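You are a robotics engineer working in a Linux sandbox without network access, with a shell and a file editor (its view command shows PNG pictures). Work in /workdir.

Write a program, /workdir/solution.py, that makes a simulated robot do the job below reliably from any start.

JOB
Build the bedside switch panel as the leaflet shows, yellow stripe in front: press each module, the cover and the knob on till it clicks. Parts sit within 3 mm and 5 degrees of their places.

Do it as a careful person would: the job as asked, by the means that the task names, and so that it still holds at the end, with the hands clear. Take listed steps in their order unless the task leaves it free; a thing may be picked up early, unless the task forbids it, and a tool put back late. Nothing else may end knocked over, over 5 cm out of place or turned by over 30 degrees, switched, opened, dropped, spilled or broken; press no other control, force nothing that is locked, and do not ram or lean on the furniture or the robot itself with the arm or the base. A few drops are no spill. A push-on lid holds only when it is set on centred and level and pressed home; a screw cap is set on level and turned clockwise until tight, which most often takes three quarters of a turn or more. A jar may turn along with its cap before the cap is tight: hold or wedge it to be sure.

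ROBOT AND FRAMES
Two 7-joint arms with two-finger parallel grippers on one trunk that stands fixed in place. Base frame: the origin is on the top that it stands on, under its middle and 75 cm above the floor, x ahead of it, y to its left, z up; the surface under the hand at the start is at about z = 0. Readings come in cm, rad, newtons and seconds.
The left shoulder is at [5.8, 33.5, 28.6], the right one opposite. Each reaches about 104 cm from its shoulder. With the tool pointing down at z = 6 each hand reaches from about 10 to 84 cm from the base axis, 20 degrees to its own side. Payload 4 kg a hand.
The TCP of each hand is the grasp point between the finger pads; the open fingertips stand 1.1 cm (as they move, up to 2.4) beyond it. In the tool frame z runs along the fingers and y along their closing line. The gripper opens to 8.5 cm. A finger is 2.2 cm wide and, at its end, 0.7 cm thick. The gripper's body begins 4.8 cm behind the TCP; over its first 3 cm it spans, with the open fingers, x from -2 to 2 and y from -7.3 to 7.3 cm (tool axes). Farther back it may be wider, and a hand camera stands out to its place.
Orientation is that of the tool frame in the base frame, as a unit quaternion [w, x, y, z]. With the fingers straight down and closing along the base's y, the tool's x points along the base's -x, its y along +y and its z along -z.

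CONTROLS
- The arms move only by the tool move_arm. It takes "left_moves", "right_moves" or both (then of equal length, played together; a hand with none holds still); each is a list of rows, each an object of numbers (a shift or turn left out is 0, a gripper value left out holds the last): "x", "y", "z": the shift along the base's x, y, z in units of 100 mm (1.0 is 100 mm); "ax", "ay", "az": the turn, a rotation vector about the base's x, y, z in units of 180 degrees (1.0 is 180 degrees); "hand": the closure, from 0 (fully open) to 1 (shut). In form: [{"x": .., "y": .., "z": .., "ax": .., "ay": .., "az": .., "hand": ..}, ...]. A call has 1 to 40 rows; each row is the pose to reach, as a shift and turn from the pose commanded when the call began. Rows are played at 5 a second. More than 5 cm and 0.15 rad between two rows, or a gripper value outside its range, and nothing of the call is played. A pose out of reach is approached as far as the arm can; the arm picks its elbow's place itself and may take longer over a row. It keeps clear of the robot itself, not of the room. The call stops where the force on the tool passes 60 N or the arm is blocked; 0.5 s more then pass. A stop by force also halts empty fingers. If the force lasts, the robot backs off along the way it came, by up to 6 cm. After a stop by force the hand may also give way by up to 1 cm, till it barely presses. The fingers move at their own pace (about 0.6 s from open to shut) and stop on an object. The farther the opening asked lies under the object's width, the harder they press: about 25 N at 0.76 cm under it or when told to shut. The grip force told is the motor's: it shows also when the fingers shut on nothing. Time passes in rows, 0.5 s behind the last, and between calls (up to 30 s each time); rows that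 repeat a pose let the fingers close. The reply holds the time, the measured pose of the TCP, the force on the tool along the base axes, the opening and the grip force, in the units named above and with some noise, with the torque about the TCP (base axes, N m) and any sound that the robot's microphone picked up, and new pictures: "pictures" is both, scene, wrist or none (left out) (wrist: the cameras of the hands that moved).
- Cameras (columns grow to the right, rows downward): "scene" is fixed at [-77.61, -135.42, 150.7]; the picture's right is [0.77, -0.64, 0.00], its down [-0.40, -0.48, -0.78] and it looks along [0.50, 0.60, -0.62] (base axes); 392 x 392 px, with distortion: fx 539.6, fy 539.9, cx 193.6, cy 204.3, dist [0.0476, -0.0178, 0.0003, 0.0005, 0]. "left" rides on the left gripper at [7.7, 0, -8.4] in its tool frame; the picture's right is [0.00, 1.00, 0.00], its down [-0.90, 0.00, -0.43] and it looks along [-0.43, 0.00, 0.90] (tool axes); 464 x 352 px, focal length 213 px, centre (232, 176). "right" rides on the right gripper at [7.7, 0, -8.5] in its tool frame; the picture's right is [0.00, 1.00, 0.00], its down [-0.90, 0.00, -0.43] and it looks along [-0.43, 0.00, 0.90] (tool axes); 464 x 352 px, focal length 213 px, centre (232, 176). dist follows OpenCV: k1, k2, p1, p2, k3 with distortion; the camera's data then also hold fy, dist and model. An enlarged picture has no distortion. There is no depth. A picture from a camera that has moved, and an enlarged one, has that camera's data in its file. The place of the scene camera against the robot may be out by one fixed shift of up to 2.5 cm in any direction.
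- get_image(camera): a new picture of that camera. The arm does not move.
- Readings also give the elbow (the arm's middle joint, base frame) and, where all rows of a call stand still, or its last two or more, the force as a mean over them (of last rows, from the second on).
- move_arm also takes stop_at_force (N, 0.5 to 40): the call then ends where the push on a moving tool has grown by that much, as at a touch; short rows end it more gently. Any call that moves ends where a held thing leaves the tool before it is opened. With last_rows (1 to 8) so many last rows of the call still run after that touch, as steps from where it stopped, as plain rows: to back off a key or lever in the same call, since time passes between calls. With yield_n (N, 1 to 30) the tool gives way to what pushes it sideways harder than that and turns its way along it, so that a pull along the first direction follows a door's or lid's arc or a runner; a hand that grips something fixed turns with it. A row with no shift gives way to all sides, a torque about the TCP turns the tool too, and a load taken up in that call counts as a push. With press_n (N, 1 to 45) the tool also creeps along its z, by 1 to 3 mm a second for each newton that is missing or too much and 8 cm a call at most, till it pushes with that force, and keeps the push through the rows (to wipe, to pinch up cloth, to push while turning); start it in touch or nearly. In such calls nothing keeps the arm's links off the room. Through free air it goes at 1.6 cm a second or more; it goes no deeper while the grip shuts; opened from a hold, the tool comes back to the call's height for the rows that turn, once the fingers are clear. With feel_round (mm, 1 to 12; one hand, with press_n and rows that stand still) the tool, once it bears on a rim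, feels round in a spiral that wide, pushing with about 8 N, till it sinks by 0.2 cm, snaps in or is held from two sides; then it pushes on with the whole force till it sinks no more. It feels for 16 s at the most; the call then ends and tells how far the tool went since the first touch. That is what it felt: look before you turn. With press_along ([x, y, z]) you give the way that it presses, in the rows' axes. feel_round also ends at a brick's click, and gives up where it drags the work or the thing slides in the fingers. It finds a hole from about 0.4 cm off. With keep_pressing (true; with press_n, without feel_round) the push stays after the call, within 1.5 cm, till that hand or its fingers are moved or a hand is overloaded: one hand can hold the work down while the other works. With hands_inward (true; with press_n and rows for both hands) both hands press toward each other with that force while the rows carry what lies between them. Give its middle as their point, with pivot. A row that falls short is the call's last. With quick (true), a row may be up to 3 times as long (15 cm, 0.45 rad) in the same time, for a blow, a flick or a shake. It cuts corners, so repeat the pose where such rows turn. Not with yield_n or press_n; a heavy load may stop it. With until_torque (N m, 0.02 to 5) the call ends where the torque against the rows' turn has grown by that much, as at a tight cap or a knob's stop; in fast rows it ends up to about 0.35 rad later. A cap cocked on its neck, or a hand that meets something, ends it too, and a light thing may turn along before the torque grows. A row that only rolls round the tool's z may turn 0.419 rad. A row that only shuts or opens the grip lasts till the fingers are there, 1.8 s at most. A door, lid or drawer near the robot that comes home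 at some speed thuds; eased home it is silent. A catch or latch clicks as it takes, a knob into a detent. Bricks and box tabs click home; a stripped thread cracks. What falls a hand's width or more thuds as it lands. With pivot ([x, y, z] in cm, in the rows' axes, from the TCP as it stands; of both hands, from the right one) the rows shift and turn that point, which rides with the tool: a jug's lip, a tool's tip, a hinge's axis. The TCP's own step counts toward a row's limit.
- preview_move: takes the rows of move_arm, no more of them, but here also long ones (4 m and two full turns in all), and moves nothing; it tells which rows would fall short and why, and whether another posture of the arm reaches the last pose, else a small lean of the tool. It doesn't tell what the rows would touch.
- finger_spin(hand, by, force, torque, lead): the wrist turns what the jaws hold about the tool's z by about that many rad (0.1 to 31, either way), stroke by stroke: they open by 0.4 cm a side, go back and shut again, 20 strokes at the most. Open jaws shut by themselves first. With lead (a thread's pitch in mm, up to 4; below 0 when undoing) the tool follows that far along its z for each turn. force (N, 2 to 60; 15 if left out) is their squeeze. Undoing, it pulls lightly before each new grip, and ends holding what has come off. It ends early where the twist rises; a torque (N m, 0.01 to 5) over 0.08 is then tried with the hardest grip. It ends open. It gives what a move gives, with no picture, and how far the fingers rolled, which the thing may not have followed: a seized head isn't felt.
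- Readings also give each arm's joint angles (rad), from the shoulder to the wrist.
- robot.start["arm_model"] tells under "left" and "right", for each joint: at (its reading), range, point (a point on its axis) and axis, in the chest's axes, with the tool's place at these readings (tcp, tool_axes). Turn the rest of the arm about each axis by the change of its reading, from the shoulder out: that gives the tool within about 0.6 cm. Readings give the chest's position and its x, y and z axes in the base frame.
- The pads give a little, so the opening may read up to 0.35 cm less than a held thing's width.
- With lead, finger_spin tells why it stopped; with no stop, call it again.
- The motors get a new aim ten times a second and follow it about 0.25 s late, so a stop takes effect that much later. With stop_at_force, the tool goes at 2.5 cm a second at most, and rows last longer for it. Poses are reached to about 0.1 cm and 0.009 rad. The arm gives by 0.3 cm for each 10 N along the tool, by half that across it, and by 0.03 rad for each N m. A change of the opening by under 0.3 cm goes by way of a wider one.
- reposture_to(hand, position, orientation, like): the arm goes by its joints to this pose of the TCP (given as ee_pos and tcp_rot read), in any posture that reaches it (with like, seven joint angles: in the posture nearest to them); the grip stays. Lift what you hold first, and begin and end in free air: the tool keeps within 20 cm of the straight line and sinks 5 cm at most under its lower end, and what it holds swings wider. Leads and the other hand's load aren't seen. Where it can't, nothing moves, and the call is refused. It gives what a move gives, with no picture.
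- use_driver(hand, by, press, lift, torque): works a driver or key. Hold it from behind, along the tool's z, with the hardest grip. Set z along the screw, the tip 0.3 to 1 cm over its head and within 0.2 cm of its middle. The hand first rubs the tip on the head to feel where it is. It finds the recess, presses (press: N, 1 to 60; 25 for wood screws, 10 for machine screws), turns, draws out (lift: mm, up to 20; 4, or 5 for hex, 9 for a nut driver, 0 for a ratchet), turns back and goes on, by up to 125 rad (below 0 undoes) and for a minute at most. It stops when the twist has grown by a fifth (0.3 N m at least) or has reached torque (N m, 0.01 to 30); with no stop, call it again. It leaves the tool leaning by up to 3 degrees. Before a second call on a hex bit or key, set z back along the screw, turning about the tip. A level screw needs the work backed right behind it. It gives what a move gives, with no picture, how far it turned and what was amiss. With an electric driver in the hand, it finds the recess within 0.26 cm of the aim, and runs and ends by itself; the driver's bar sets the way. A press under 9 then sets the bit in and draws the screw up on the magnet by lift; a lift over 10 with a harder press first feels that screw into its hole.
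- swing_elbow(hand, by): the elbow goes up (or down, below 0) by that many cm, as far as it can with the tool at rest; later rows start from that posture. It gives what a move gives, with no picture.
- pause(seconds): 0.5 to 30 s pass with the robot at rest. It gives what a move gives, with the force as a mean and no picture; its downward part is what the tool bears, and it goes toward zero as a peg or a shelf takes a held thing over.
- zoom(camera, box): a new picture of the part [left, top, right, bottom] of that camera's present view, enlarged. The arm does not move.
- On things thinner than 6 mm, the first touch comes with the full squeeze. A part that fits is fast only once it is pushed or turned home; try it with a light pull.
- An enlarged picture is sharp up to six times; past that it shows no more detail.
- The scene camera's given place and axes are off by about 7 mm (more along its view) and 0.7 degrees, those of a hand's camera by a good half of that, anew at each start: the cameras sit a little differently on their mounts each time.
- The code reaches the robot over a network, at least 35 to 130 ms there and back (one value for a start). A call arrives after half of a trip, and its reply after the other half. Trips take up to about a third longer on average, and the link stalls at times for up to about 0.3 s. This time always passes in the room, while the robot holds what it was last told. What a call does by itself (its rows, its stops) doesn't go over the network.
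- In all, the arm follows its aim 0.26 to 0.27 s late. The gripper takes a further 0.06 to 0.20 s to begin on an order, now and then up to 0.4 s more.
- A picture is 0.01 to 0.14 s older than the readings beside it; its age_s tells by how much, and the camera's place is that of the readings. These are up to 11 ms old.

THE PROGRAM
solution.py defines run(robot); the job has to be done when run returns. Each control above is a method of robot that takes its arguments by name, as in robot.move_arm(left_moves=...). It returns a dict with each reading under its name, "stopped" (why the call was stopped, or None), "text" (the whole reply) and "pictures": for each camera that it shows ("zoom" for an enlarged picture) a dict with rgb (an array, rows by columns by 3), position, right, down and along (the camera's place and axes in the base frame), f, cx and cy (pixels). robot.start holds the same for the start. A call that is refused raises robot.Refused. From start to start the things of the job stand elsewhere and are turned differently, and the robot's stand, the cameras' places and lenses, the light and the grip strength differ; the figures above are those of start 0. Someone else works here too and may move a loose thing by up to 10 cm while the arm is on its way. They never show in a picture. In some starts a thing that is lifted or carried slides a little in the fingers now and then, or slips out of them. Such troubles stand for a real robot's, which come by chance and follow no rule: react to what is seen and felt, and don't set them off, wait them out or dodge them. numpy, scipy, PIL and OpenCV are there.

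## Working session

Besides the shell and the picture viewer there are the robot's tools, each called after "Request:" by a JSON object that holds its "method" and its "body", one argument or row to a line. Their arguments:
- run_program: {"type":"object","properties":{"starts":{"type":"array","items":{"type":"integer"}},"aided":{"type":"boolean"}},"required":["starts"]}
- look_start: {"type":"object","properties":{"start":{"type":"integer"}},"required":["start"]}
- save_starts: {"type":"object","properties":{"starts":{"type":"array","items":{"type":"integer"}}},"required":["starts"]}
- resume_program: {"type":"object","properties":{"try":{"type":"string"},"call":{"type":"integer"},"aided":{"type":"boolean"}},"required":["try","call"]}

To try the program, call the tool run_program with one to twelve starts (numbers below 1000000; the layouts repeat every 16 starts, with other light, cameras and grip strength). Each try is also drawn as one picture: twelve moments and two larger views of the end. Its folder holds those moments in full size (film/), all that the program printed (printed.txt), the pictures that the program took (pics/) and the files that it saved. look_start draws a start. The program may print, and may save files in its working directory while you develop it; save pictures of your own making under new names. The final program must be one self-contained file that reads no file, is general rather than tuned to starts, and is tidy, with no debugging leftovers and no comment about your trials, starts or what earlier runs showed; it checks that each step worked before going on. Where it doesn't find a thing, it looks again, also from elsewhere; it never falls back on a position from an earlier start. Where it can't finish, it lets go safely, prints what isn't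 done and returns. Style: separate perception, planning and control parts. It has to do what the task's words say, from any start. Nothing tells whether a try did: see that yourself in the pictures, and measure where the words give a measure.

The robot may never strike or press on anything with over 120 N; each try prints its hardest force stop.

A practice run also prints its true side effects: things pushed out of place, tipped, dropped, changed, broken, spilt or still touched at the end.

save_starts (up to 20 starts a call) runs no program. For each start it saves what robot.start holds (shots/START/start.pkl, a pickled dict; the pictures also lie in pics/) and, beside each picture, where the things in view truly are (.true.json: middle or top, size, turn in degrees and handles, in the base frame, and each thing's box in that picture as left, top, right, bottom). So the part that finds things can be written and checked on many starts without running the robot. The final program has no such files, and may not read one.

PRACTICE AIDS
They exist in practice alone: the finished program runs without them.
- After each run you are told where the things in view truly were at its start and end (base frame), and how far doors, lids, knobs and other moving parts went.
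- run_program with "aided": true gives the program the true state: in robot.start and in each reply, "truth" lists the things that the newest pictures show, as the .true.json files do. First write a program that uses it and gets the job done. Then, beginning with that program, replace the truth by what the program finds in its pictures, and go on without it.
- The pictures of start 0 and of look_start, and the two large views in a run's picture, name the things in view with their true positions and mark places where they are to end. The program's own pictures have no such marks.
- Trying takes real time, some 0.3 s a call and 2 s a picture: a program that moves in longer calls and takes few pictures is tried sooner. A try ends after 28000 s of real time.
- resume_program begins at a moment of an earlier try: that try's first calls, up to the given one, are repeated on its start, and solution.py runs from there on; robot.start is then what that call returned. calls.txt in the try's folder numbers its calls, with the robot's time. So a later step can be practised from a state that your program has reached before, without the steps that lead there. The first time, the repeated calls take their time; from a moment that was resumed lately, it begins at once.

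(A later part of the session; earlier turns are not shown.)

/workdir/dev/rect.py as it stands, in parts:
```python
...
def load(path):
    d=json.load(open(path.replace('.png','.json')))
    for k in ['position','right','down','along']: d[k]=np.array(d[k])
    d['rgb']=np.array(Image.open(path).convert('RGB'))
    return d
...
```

View /workdir/view/a.png

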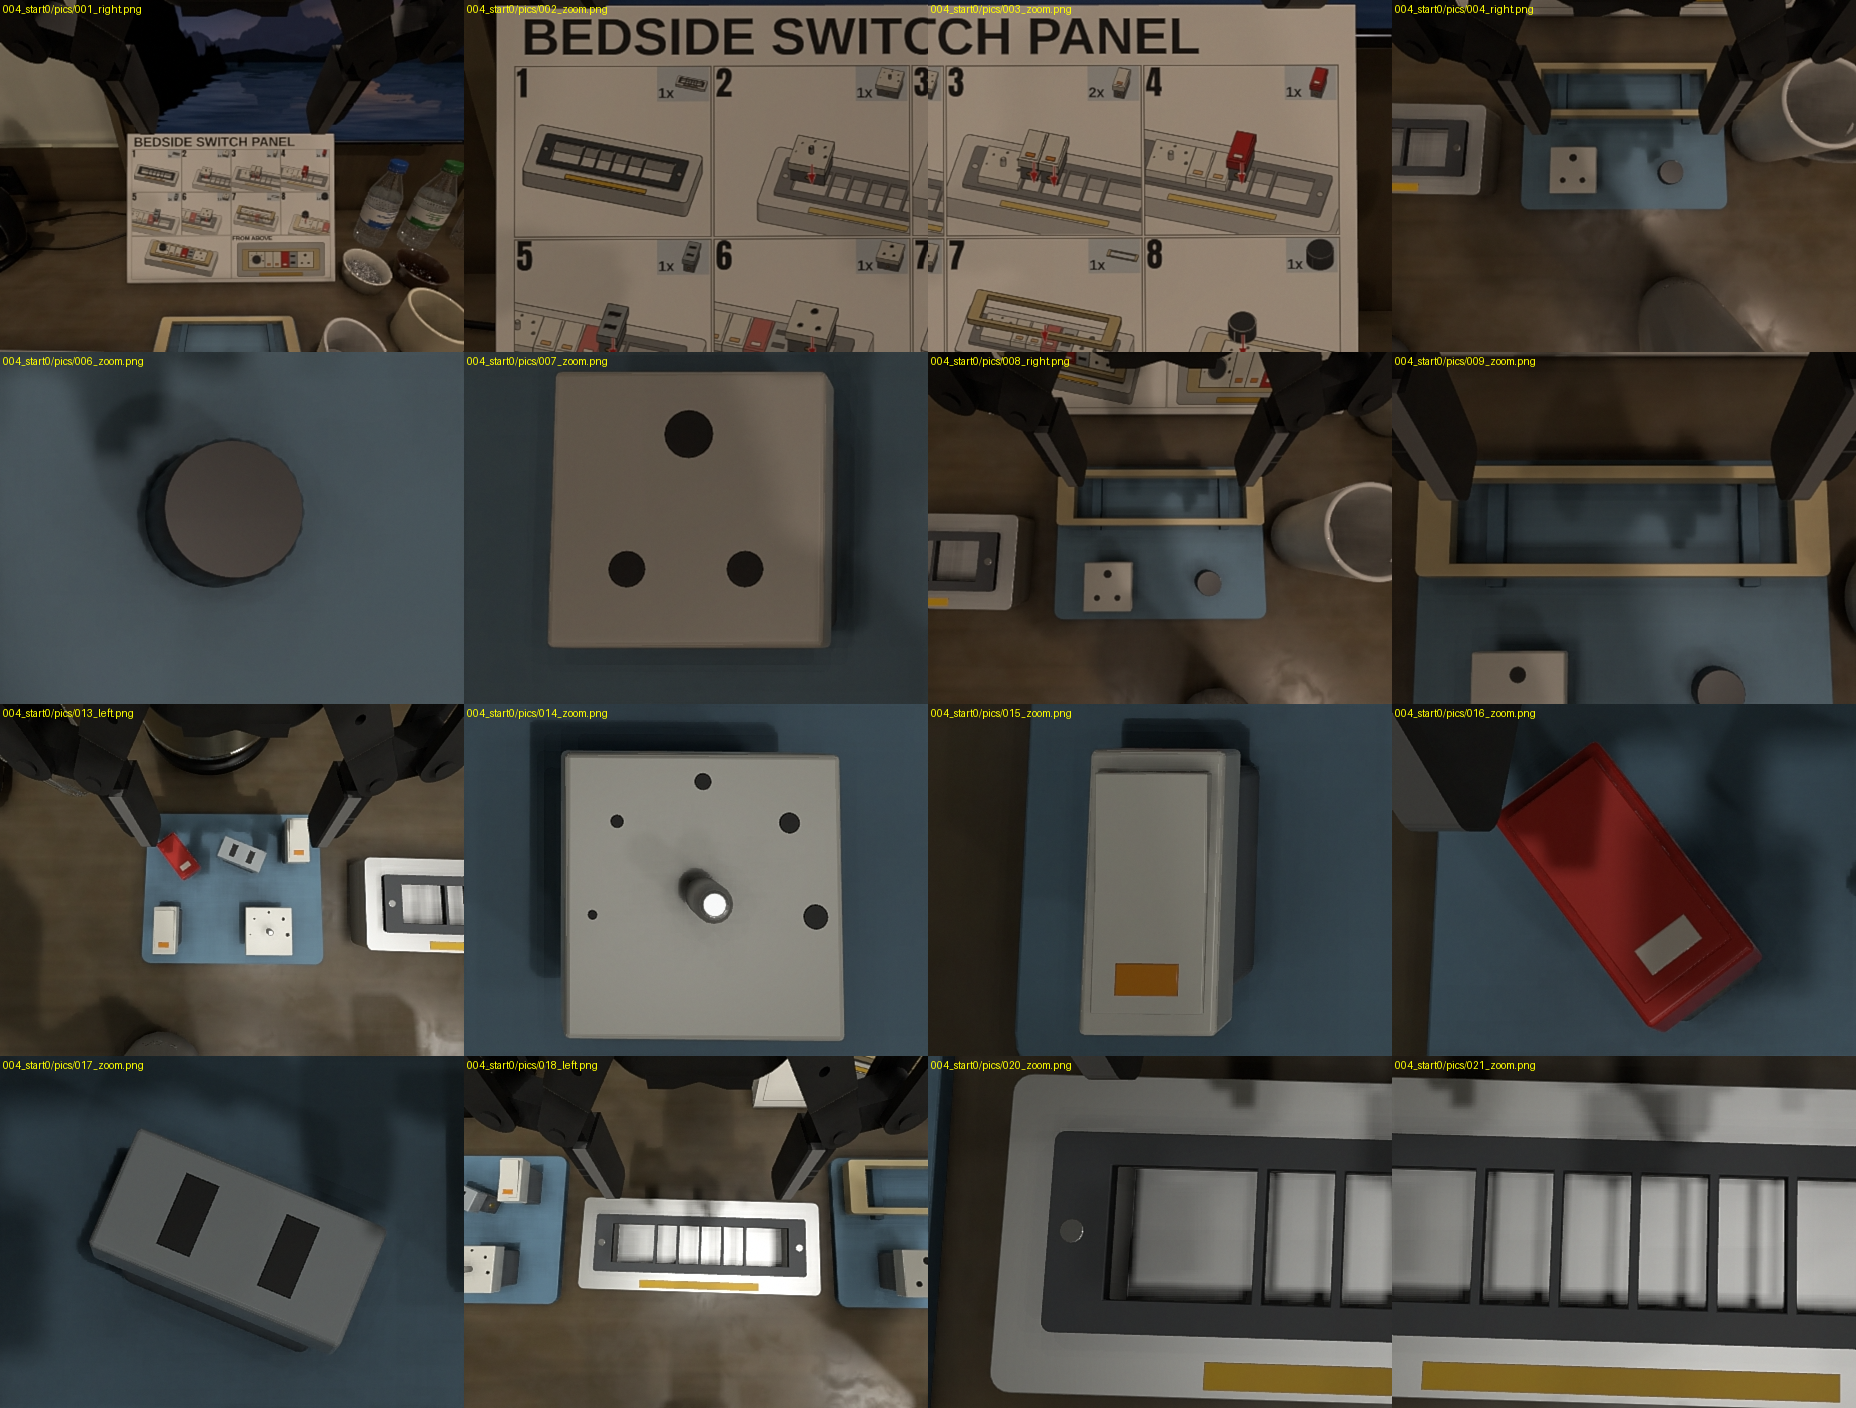

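```bash
cd /workdir; python3 - <<'E'
import json,glob,pickle
import numpy as np
for s in list(range(16))+[16,37,102,215,4460,77773]:
    seen={}
    for f in sorted(glob.glob(f'shots/{s}/pics/*true*')):
        d=json.load(open(f))
        for t in (d if isinstance(d,list) else d.get('things',d)):
            if any(k in t['name'] for k in ['module','frame','knob','cover']):
                seen[(t['name'],tuple(t['centre']))]=t
    st=pickle.load(open(f'shots/{s}/start.pkl','rb'))
    print(s,' '.join(f"{t['name'].split()[0][:5] if 'knob' not in t['name'] else 'knob'}({t['centre'][0]},{t['centre'][1]},{t['yaw']:.0f})" for t in sorted(seen.values(),key=lambda t:t['name'])))
    print('    L',st['left_ee_pos'],st['left_joint angles'],'R',st['right_ee_pos'],st['right_joint angles'])
st=pickle.load(open(f'shots/0/start.pkl','rb'))
print(st['arm_model'])
print(st.keys())
E
export OMP_NUM_THREADS=1; python3 dev/kin.py | head -30
```

```text
0 charg(29.5,24.6,158) cover(31.0,-27.0,-90) knob(22.0,-32.0,-90) fan(22.0,22.0,-90) light(31.0,19.0,-90) light(22.0,32.0,-90) priva(29.3,31.0,-52) switc(24.6,-0.2,-91) three(22.0,-22.0,-90)
    L [49.41, 22.64, 30.03] [-0.461, 0.613, -1.223, 1.438, 0.574, 1.485, 2.391] R [43.36, -15.31, 34.1] [-0.084, 0.325, -0.738, 1.445, 0.218, 1.454, 2.489]
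1 charg(26.0,35.5,-90) cover(26.0,-17.0,-90) knob(17.0,-22.0,-90) fan(18.1,32.9,-166) light(26.0,29.0,-90) light(17.0,42.0,-90) priva(26.0,42.0,-90) switc(19.2,8.8,-85) three(17.0,-12.0,-90)
    L [45.35, 51.17, 26.96] [-0.096, 0.346, 0.473, 1.592, -0.164, 1.244, -2.543] R [37.41, 3.86, 31.15] [0.88, 0.424, 0.03, 1.3, -0.012, 1.417, 2.29]
2 charg(31.8,25.4,149) cover(31.0,-27.0,-90) knob(22.0,-32.0,-90) fan(22.0,22.0,-90) light(31.0,19.0,-90) light(22.4,31.0,-147) modul(26.5,25.5,-90) priva(31.0,32.0,-90) switc(24.7,-0.3,-93) three(22.0,-22.0,-90)
    L [40.85, 21.05, 28.62] [-0.613, 0.531, -1.433, 1.71, 0.536, 1.382, 2.231] R [42.44, -17.75, 32.28] [-0.206, 0.298, -0.803, 1.552, 0.216, 1.382, 2.525]
3 charg(31.0,35.5,-90) cover(31.0,-17.0,-90) knob(22.0,-22.0,-90) fan(22.0,32.0,-90) light(31.0,29.0,-90) light(22.0,42.0,-90) priva(29.5,41.2,-63) switc(23.7,5.6,-164) three(22.0,-12.0,-90)
    L [45.18, 43.5, 33.86] [0.112, 0.234, 0.489, 1.51, -0.11, 1.426, -2.759] R [45.47, -6.74, 29.27] [0.44, 0.421, -0.22, 1.379, 0.089, 1.349, 2.48]
4 charg(24.5,22.0,137) cover(22.2,-31.7,-88) cover(26.7,-31.5,-88) knob(17.9,-36.8,-88) fan(17.0,17.0,-90) light(25.1,15.7,12) light(17.0,27.0,-90) priva(26.0,27.0,-90) switc(20.7,-5.8,-91) three(17.5,-26.8,-88)
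    L [53.77, 7.83, 34.03] [0.288, 0.602, -0.422, 0.965, 0.234, 1.616, 2.512] R [36.97, -27.41, 33.61] [2.037, -0.529, 1.267, 1.78, 0.503, 1.538, 2.311]
5 charg(24.7,21.0,-45) cover(26.8,-31.2,-88) knob(17.9,-36.4,-88) fan(17.0,17.0,-90) light(25.8,15.9,-90) light(17.0,27.0,-90) priva(26.0,27.0,-90) switc(23.9,-5.5,180) three(17.6,-26.4,-88)
    L [45.23, 8.28, 27.54] [0.272, 0.435, -0.438, 1.45, 0.187, 1.299, 2.417] R [45.71, -29.43, 24.88] [-0.763, 0.752, -1.511, 1.705, 0.759, 1.431, 2.283]
6 charg(26.0,25.5,-90) cover(26.0,-27.0,-90) knob(17.0,-32.0,-90) fan(17.0,22.0,-90) light(26.0,19.0,-90) light(17.0,32.0,-90) modul(21.5,25.5,-90) priva(26.0,32.0,-90) switc(21.0,0.0,-90)
    L [42.51, 17.57, 28.63] [-0.066, 0.291, -0.607, 1.641, 0.173, 1.264, 2.567] R [43.23, -15.59, 30.4] [-0.119, 0.349, -0.77, 1.55, 0.246, 1.344, 2.464]
7 charg(29.7,14.9,-62) cover(31.0,-37.0,-90) knob(22.0,-42.0,-90) fan(23.1,14.0,-80) light(31.0,9.0,-90) light(21.2,21.4,-178) priva(30.0,22.5,-49) switc(24.5,-10.7,-91) three(22.0,-32.0,-90)
    L [58.84, 8.34, 27.46] [0.216, 0.75, -0.527, 0.941, 0.349, 1.527, 2.506] R [46.49, -40.89, 30.79] [0.6, 0.393, 1.15, 1.583, -0.363, 1.401, -2.559]
8 charg(29.8,29.2,34) cover(26.5,-22.0,-90) cover(31.0,-22.0,-90) knob(22.0,-27.0,-90) fan(23.3,28.7,-163) light(31.0,24.0,-90) light(21.6,35.6,23) priva(29.3,37.8,-157) switc(21.6,-1.9,-172) three(22.0,-17.0,-90)
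    L [49.06, 32.12, 35.56] [2.318, -0.641, 1.621, 1.398, 0.644, 1.679, 2.539] R [43.56, -14.64, 31.34] [-0.066, 0.353, -0.735, 1.504, 0.237, 1.375, 2.459]
9 charg(31.0,30.5,-90) cover(31.0,-22.0,-90) knob(22.0,-27.0,-90) fan(23.3,25.9,-176) light(31.0,24.0,-90) light(22.0,37.0,-90) modul(26.5,30.5,-90) priva(31.0,37.0,-90) switc(27.0,4.0,10) three(22.0,-17.0,-90)
    L [43.59, 32.51, 26.27] [-0.86, 0.483, -1.267, 1.745, 0.483, 1.274, 2.62] R [37.19, -5.62, 35.61] [0.562, 0.255, -0.209, 1.41, 0.052, 1.482, 2.372]
10 charg(30.3,26.9,121) cover(31.0,-27.0,-90) knob(22.0,-32.0,-90) fan(22.0,22.0,-90) light(31.0,19.0,-90) light(20.8,30.4,163) modul(26.5,25.5,-90) priva(31.0,32.0,-90) switc(12.6,1.0,-87)
    L [48.91, 23.71, 28.5] [-0.405, 0.499, -0.97, 1.503, 0.415, 1.36, 2.546] R [41.76, -19.26, 32.46] [-0.4, 0.326, -1.033, 1.578, 0.284, 1.398, 2.48]
11 charg(31.0,35.5,-90) cover(31.0,-17.0,-90) knob(22.0,-22.0,-90) fan(22.0,32.0,-90) light(31.0,29.0,-90) light(22.0,42.0,-90) priva(29.2,41.8,-69) switc(18.9,8.9,176) three(22.0,-12.0,-90)
    L [44.86, 52.68, 32.94] [-0.082, 0.319, 0.555, 1.44, -0.168, 1.429, -2.505] R [37.62, -0.48, 25.96] [0.764, 0.386, -0.047, 1.531, 0.019, 1.225, 2.328]
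12 charg(31.0,25.5,-90) cover(31.7,-25.6,-89) knob(22.8,-30.7,-89) fan(21.7,20.1,106) light(29.6,20.6,32) light(22.0,32.0,-90) priva(31.0,32.0,-90) switc(19.8,-1.0,4) three(22.6,-20.8,-89)
    L [50.2, 20.78, 26.57] [-0.206, 0.496, -0.745, 1.484, 0.34, 1.297, 2.571] R [43.5, -14.85, 30.68] [-0.077, 0.354, -0.742, 1.527, 0.243, 1.354, 2.457]
13 charg(26.0,25.5,-90) cover(21.5,-27.0,-90) cover(26.0,-27.0,-90) knob(17.0,-32.0,-90) fan(17.0,22.0,-90) light(26.0,19.0,-90) light(17.0,32.0,-90) priva(26.0,32.0,-90) switc(20.1,-1.5,-88)
    L [43.77, 14.15, 30.74] [0.148, 0.312, -0.428, 1.515, 0.131, 1.344, 2.553] R [42.28, -18.06, 28.6] [-0.22, 0.325, -0.813, 1.649, 0.244, 1.272, 2.503]
14 charg(26.0,35.5,-90) cover(26.0,-17.0,-90) knob(17.0,-22.0,-90) fan(17.0,32.0,-90) light(26.0,29.0,-90) light(17.0,42.0,-90) modul(21.5,35.5,-90) priva(26.0,42.0,-90) switc(21.0,10.0,-90) three(17.0,-12.0,-90)
    L [39.03, 37.8, 32.93] [1.145, 0.309, 1.674, 1.751, -0.311, 1.429, -2.562] R [37.48, -3.1, 31.34] [0.707, 0.307, -0.07, 1.47, 0.021, 1.365, 2.363]
15 charg(30.1,21.5,26) cover(26.5,-32.0,-90) cover(31.0,-32.0,-90) knob(22.0,-37.0,-90) fan(23.7,17.4,-150) light(31.0,14.0,-90) light(22.0,27.0,-90) priva(31.0,27.0,-90) switc(14.4,-5.9,92) three(22.0,-27.0,-90)
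    L [44.28, 12.36, 31.99] [0.124, 0.353, -0.531, 1.438, 0.178, 1.4, 2.484] R [46.15, -28.71, 27.7] [-0.74, 0.696, -1.489, 1.628, 0.696, 1.473, 2.335]
16 charg(29.5,24.6,158) cover(31.0,-27.0,-90) knob(22.0,-32.0,-90) fan(22.0,22.0,-90) light(31.0,19.0,-90) light(22.0,32.0,-90) modul(26.5,25.5,-90) priva(29.3,31.0,-52) switc(24.6,-0.2,-91) three(22.0,-22.0,-90)
    L [43.58, 14.68, 26.94] [0.047, 0.351, -0.557, 1.613, 0.194, 1.232, 2.501] R [42.98, -16.33, 30.04] [-0.147, 0.339, -0.78, 1.576, 0.243, 1.326, 2.478]
37 charg(24.7,21.0,-45) cover(26.8,-31.2,-88) knob(17.9,-36.4,-88) fan(17.0,17.0,-90) light(25.8,15.9,-90) light(17.0,27.0,-90) modul(21.5,20.5,-90) priva(26.0,27.0,-90) switc(23.9,-5.5,180)
    L [44.99, 9.51, 24.91] [0.201, 0.449, -0.506, 1.536, 0.225, 1.216, 2.398] R [45.01, -30.49, 33.53] [-0.82, 0.579, -1.496, 1.522, 0.578, 1.569, 2.48]
102 charg(26.0,25.5,-90) cover(26.0,-27.0,-90) knob(17.0,-32.0,-90) fan(17.0,22.0,-90) light(26.0,19.0,-90) light(17.0,32.0,-90) modul(21.5,25.5,-90) priva(26.0,32.0,-90) switc(21.0,0.0,-90) three(17.0,-22.0,-90)
    L [40.98, 20.82, 28.01] [-0.119, 0.223, -0.552, 1.733, 0.124, 1.22, 2.677] R [41.01, -20.82, 35.47] [-0.574, 0.361, -1.276, 1.527, 0.347, 1.508, 2.436]
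215 charg(29.7,14.9,-62) cover(31.0,-37.0,-90) knob(22.0,-42.0,-90) fan(23.1,14.0,-80) light(31.0,9.0,-90) light(21.2,21.4,-178) priva(30.0,22.5,-49) switc(24.5,-10.7,-91) three(22.0,-32.0,-90)
    L [54.29, -2.16, 29.95] [0.552, 0.75, -0.204, 0.787, 0.14, 1.614, 2.445] R [49.26, -48.03, 34.57] [0.241, 0.436, 0.934, 1.326, -0.347, 1.546, -2.489]
4460 charg(31.0,25.5,-90) cover(31.7,-25.6,-89) knob(22.8,-30.7,-89) fan(21.7,20.1,106) light(29.6,20.6,32) light(22.0,32.0,-90) priva(31.0,32.0,-90) switc(19.8,-1.0,4) three(22.6,-20.8,-89)
    L [49.81, 21.76, 25.95] [-0.318, 0.536, -0.908, 1.517, 0.431, 1.3, 2.505] R [43.14, -15.88, 32.13] [-0.117, 0.328, -0.757, 1.513, 0.227, 1.391, 2.487]
77773 charg(26.0,25.5,-90) cover(26.0,-27.0,-90) knob(17.0,-32.0,-90) fan(17.0,22.0,-90) light(26.0,19.0,-90) light(17.0,32.0,-90) modul(21.5,25.5,-90) priva(26.0,32.0,-90) switc(20.1,-1.5,-88) three(17.0,-22.0,-90)
    L [42.36, 17.91, 27.46] [-0.009, 0.281, -0.515, 1.679, 0.147, 1.222, 2.601] R [43.52, -14.86, 30.25] [-0.035, 0.342, -0.672, 1.539, 0.216, 1.335, 2.482]
{'left': {'at': [-0.46094, 0.61348, -1.22417, 1.43798, 0.57491, 1.48475, 2.39197], 'range': [[-3.05433, 3.05433], [-2.19911, 2.19911], [-3.05433, 3.05433], [0.03491, 2.53073], [-3.05433, 3.05433], [-2.04204, 2.04204], [-3.05433, 3.05433]], 'point': [[6.0, 33.0, -12.83], [5.76, 33.48, 0.0], [16.33, 39.44, 17.21], [26.83, 44.41, 34.75], [41.69, 29.86, 33.32], [49.41, 22.65, 32.41], [49.4, 22.64, 15.66]], 'axis': [[0.0, 0.0, -1.0], [-0.4447, 0.8957, 0.0], [0.5156, 0.256, 0.8177], [0.5378, 0.6462, -0.5415], [0.7295, -0.6787, -0.0855], [0.6812, 0.7321, 0.0004], [0.0006, 0.0, -1.0]], 'slides': [False, False, False, False, False, False, False], 'tcp': [49.41, 22.64, 1.46], 'tool_axes': [[-1.0, -0.0003, -0.0006], [-0.0003, 1.0, 0.0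], [0.0006, 0.0, -1.0]]}, 'right': {'at': [-0.08378, 0.32533, -0.73758, 1.44566, 0.21817, 1.45351, 2.48832], 'range': [[-3.05433, 3.05433], [-2.19911, 2.19911], [-3.05433, 3.05433], [0.03491, 2.53073], [-3.05433, 3.05433], [-2.04204, 2.04204], [-3.05433, 3.05433]], 'point': [[6.0, -33.0, -12.83], [5.96, -33.54, 0.0], [12.6, -34.73, 19.94], [18.94, -34.79, 40.01], [35.02, -21.71, 37.72], [43.36, -15.3, 36.49], [43.36, -15.28, 19.74]], 'axis': [[0.0, 0.0, 1.0], [0.0836, 0.9965, 0.0], [-0.3185, 0.0267, -0.9475], [-0.5731, 0.7908, 0.215], [-0.7889, -0.6034, 0.1164], [-0.6075, 0.7943, 0.0001], [-0.0004, -0.0004, 1.0]], 'slides': [False, False, False, False, False, False, False], 'tcp': [43.36, -15.28, 5.54], 'tool_axes': [[-1.0, 0.0003, -0.0004], [0.0003, 1.0, 0.0004], [0.0004, 0.0004, -1.0]]}}
dict_keys(['stopped', 'text', 'time_s', 'left_ee_pos', 'left_tcp_rot', 'left_wrist_force', 'left_wrist_torque', 'left_finger_gap', 'left_grip_force', 'left_joint angles', 'left_elbow', 'right_ee_pos', 'right_tcp_rot', 'right_wrist_force', 'right_wrist_torque', 'right_finger_gap', 'right_grip_force', 'right_joint angles', 'right_elbow', 'chest position', 'chest axes', 'pictures', 'arm_model'])
left
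[  6.006  32.866 133.036]
[[-1. -0. -0.]
 [ 0. -1.  0.]
 [-0.  0.  1.]]
[[  6.01   33.     15.74    0.      0.     -1.   ]
 [  6.009  33.537  28.57    0.      1.      0.   ]
 [  6.009  34.175  49.618  -0.      0.      1.   ]
 [  6.008  33.537  70.647   0.      1.     -0.   ]
 [  5.998  32.902  91.483  -0.      0.      1.   ]
 [  6.     32.883 102.086   0.      1.     -0.   ]
 [  6.006  32.864 118.836  -0.      0.      1.   ]]
right
[  5.996 -32.861 133.034]
[[-1.  0.  0.]
 [-0. -1. -0.]
 [ 0. -0.  1.]]
[[  6.01  -33.     15.74    0.      0.      1.   ]
 [  6.015 -33.541  28.57   -0.      1.      0.   ]
 [  6.006 -34.172  49.611  -0.     -0.     -1.   ]
 [  6.008 -33.539  70.649  -0.      1.      0.   ]
 [  6.008 -32.904  91.493   0.      0.     -1.   ]
 [  6.004 -32.88  102.084  -0.      1.      0.   ]
 [  6.002 -32.866 118.834  -0.      0.     -1.   ]]
left
[  5.996  32.854 133.035]
[[-1. -0.  0.]
 [ 0. -1.  0.]
 [ 0.  0.  1.]]
[[  5.99   32.99   15.75    0.      0.     -1.   ]
```

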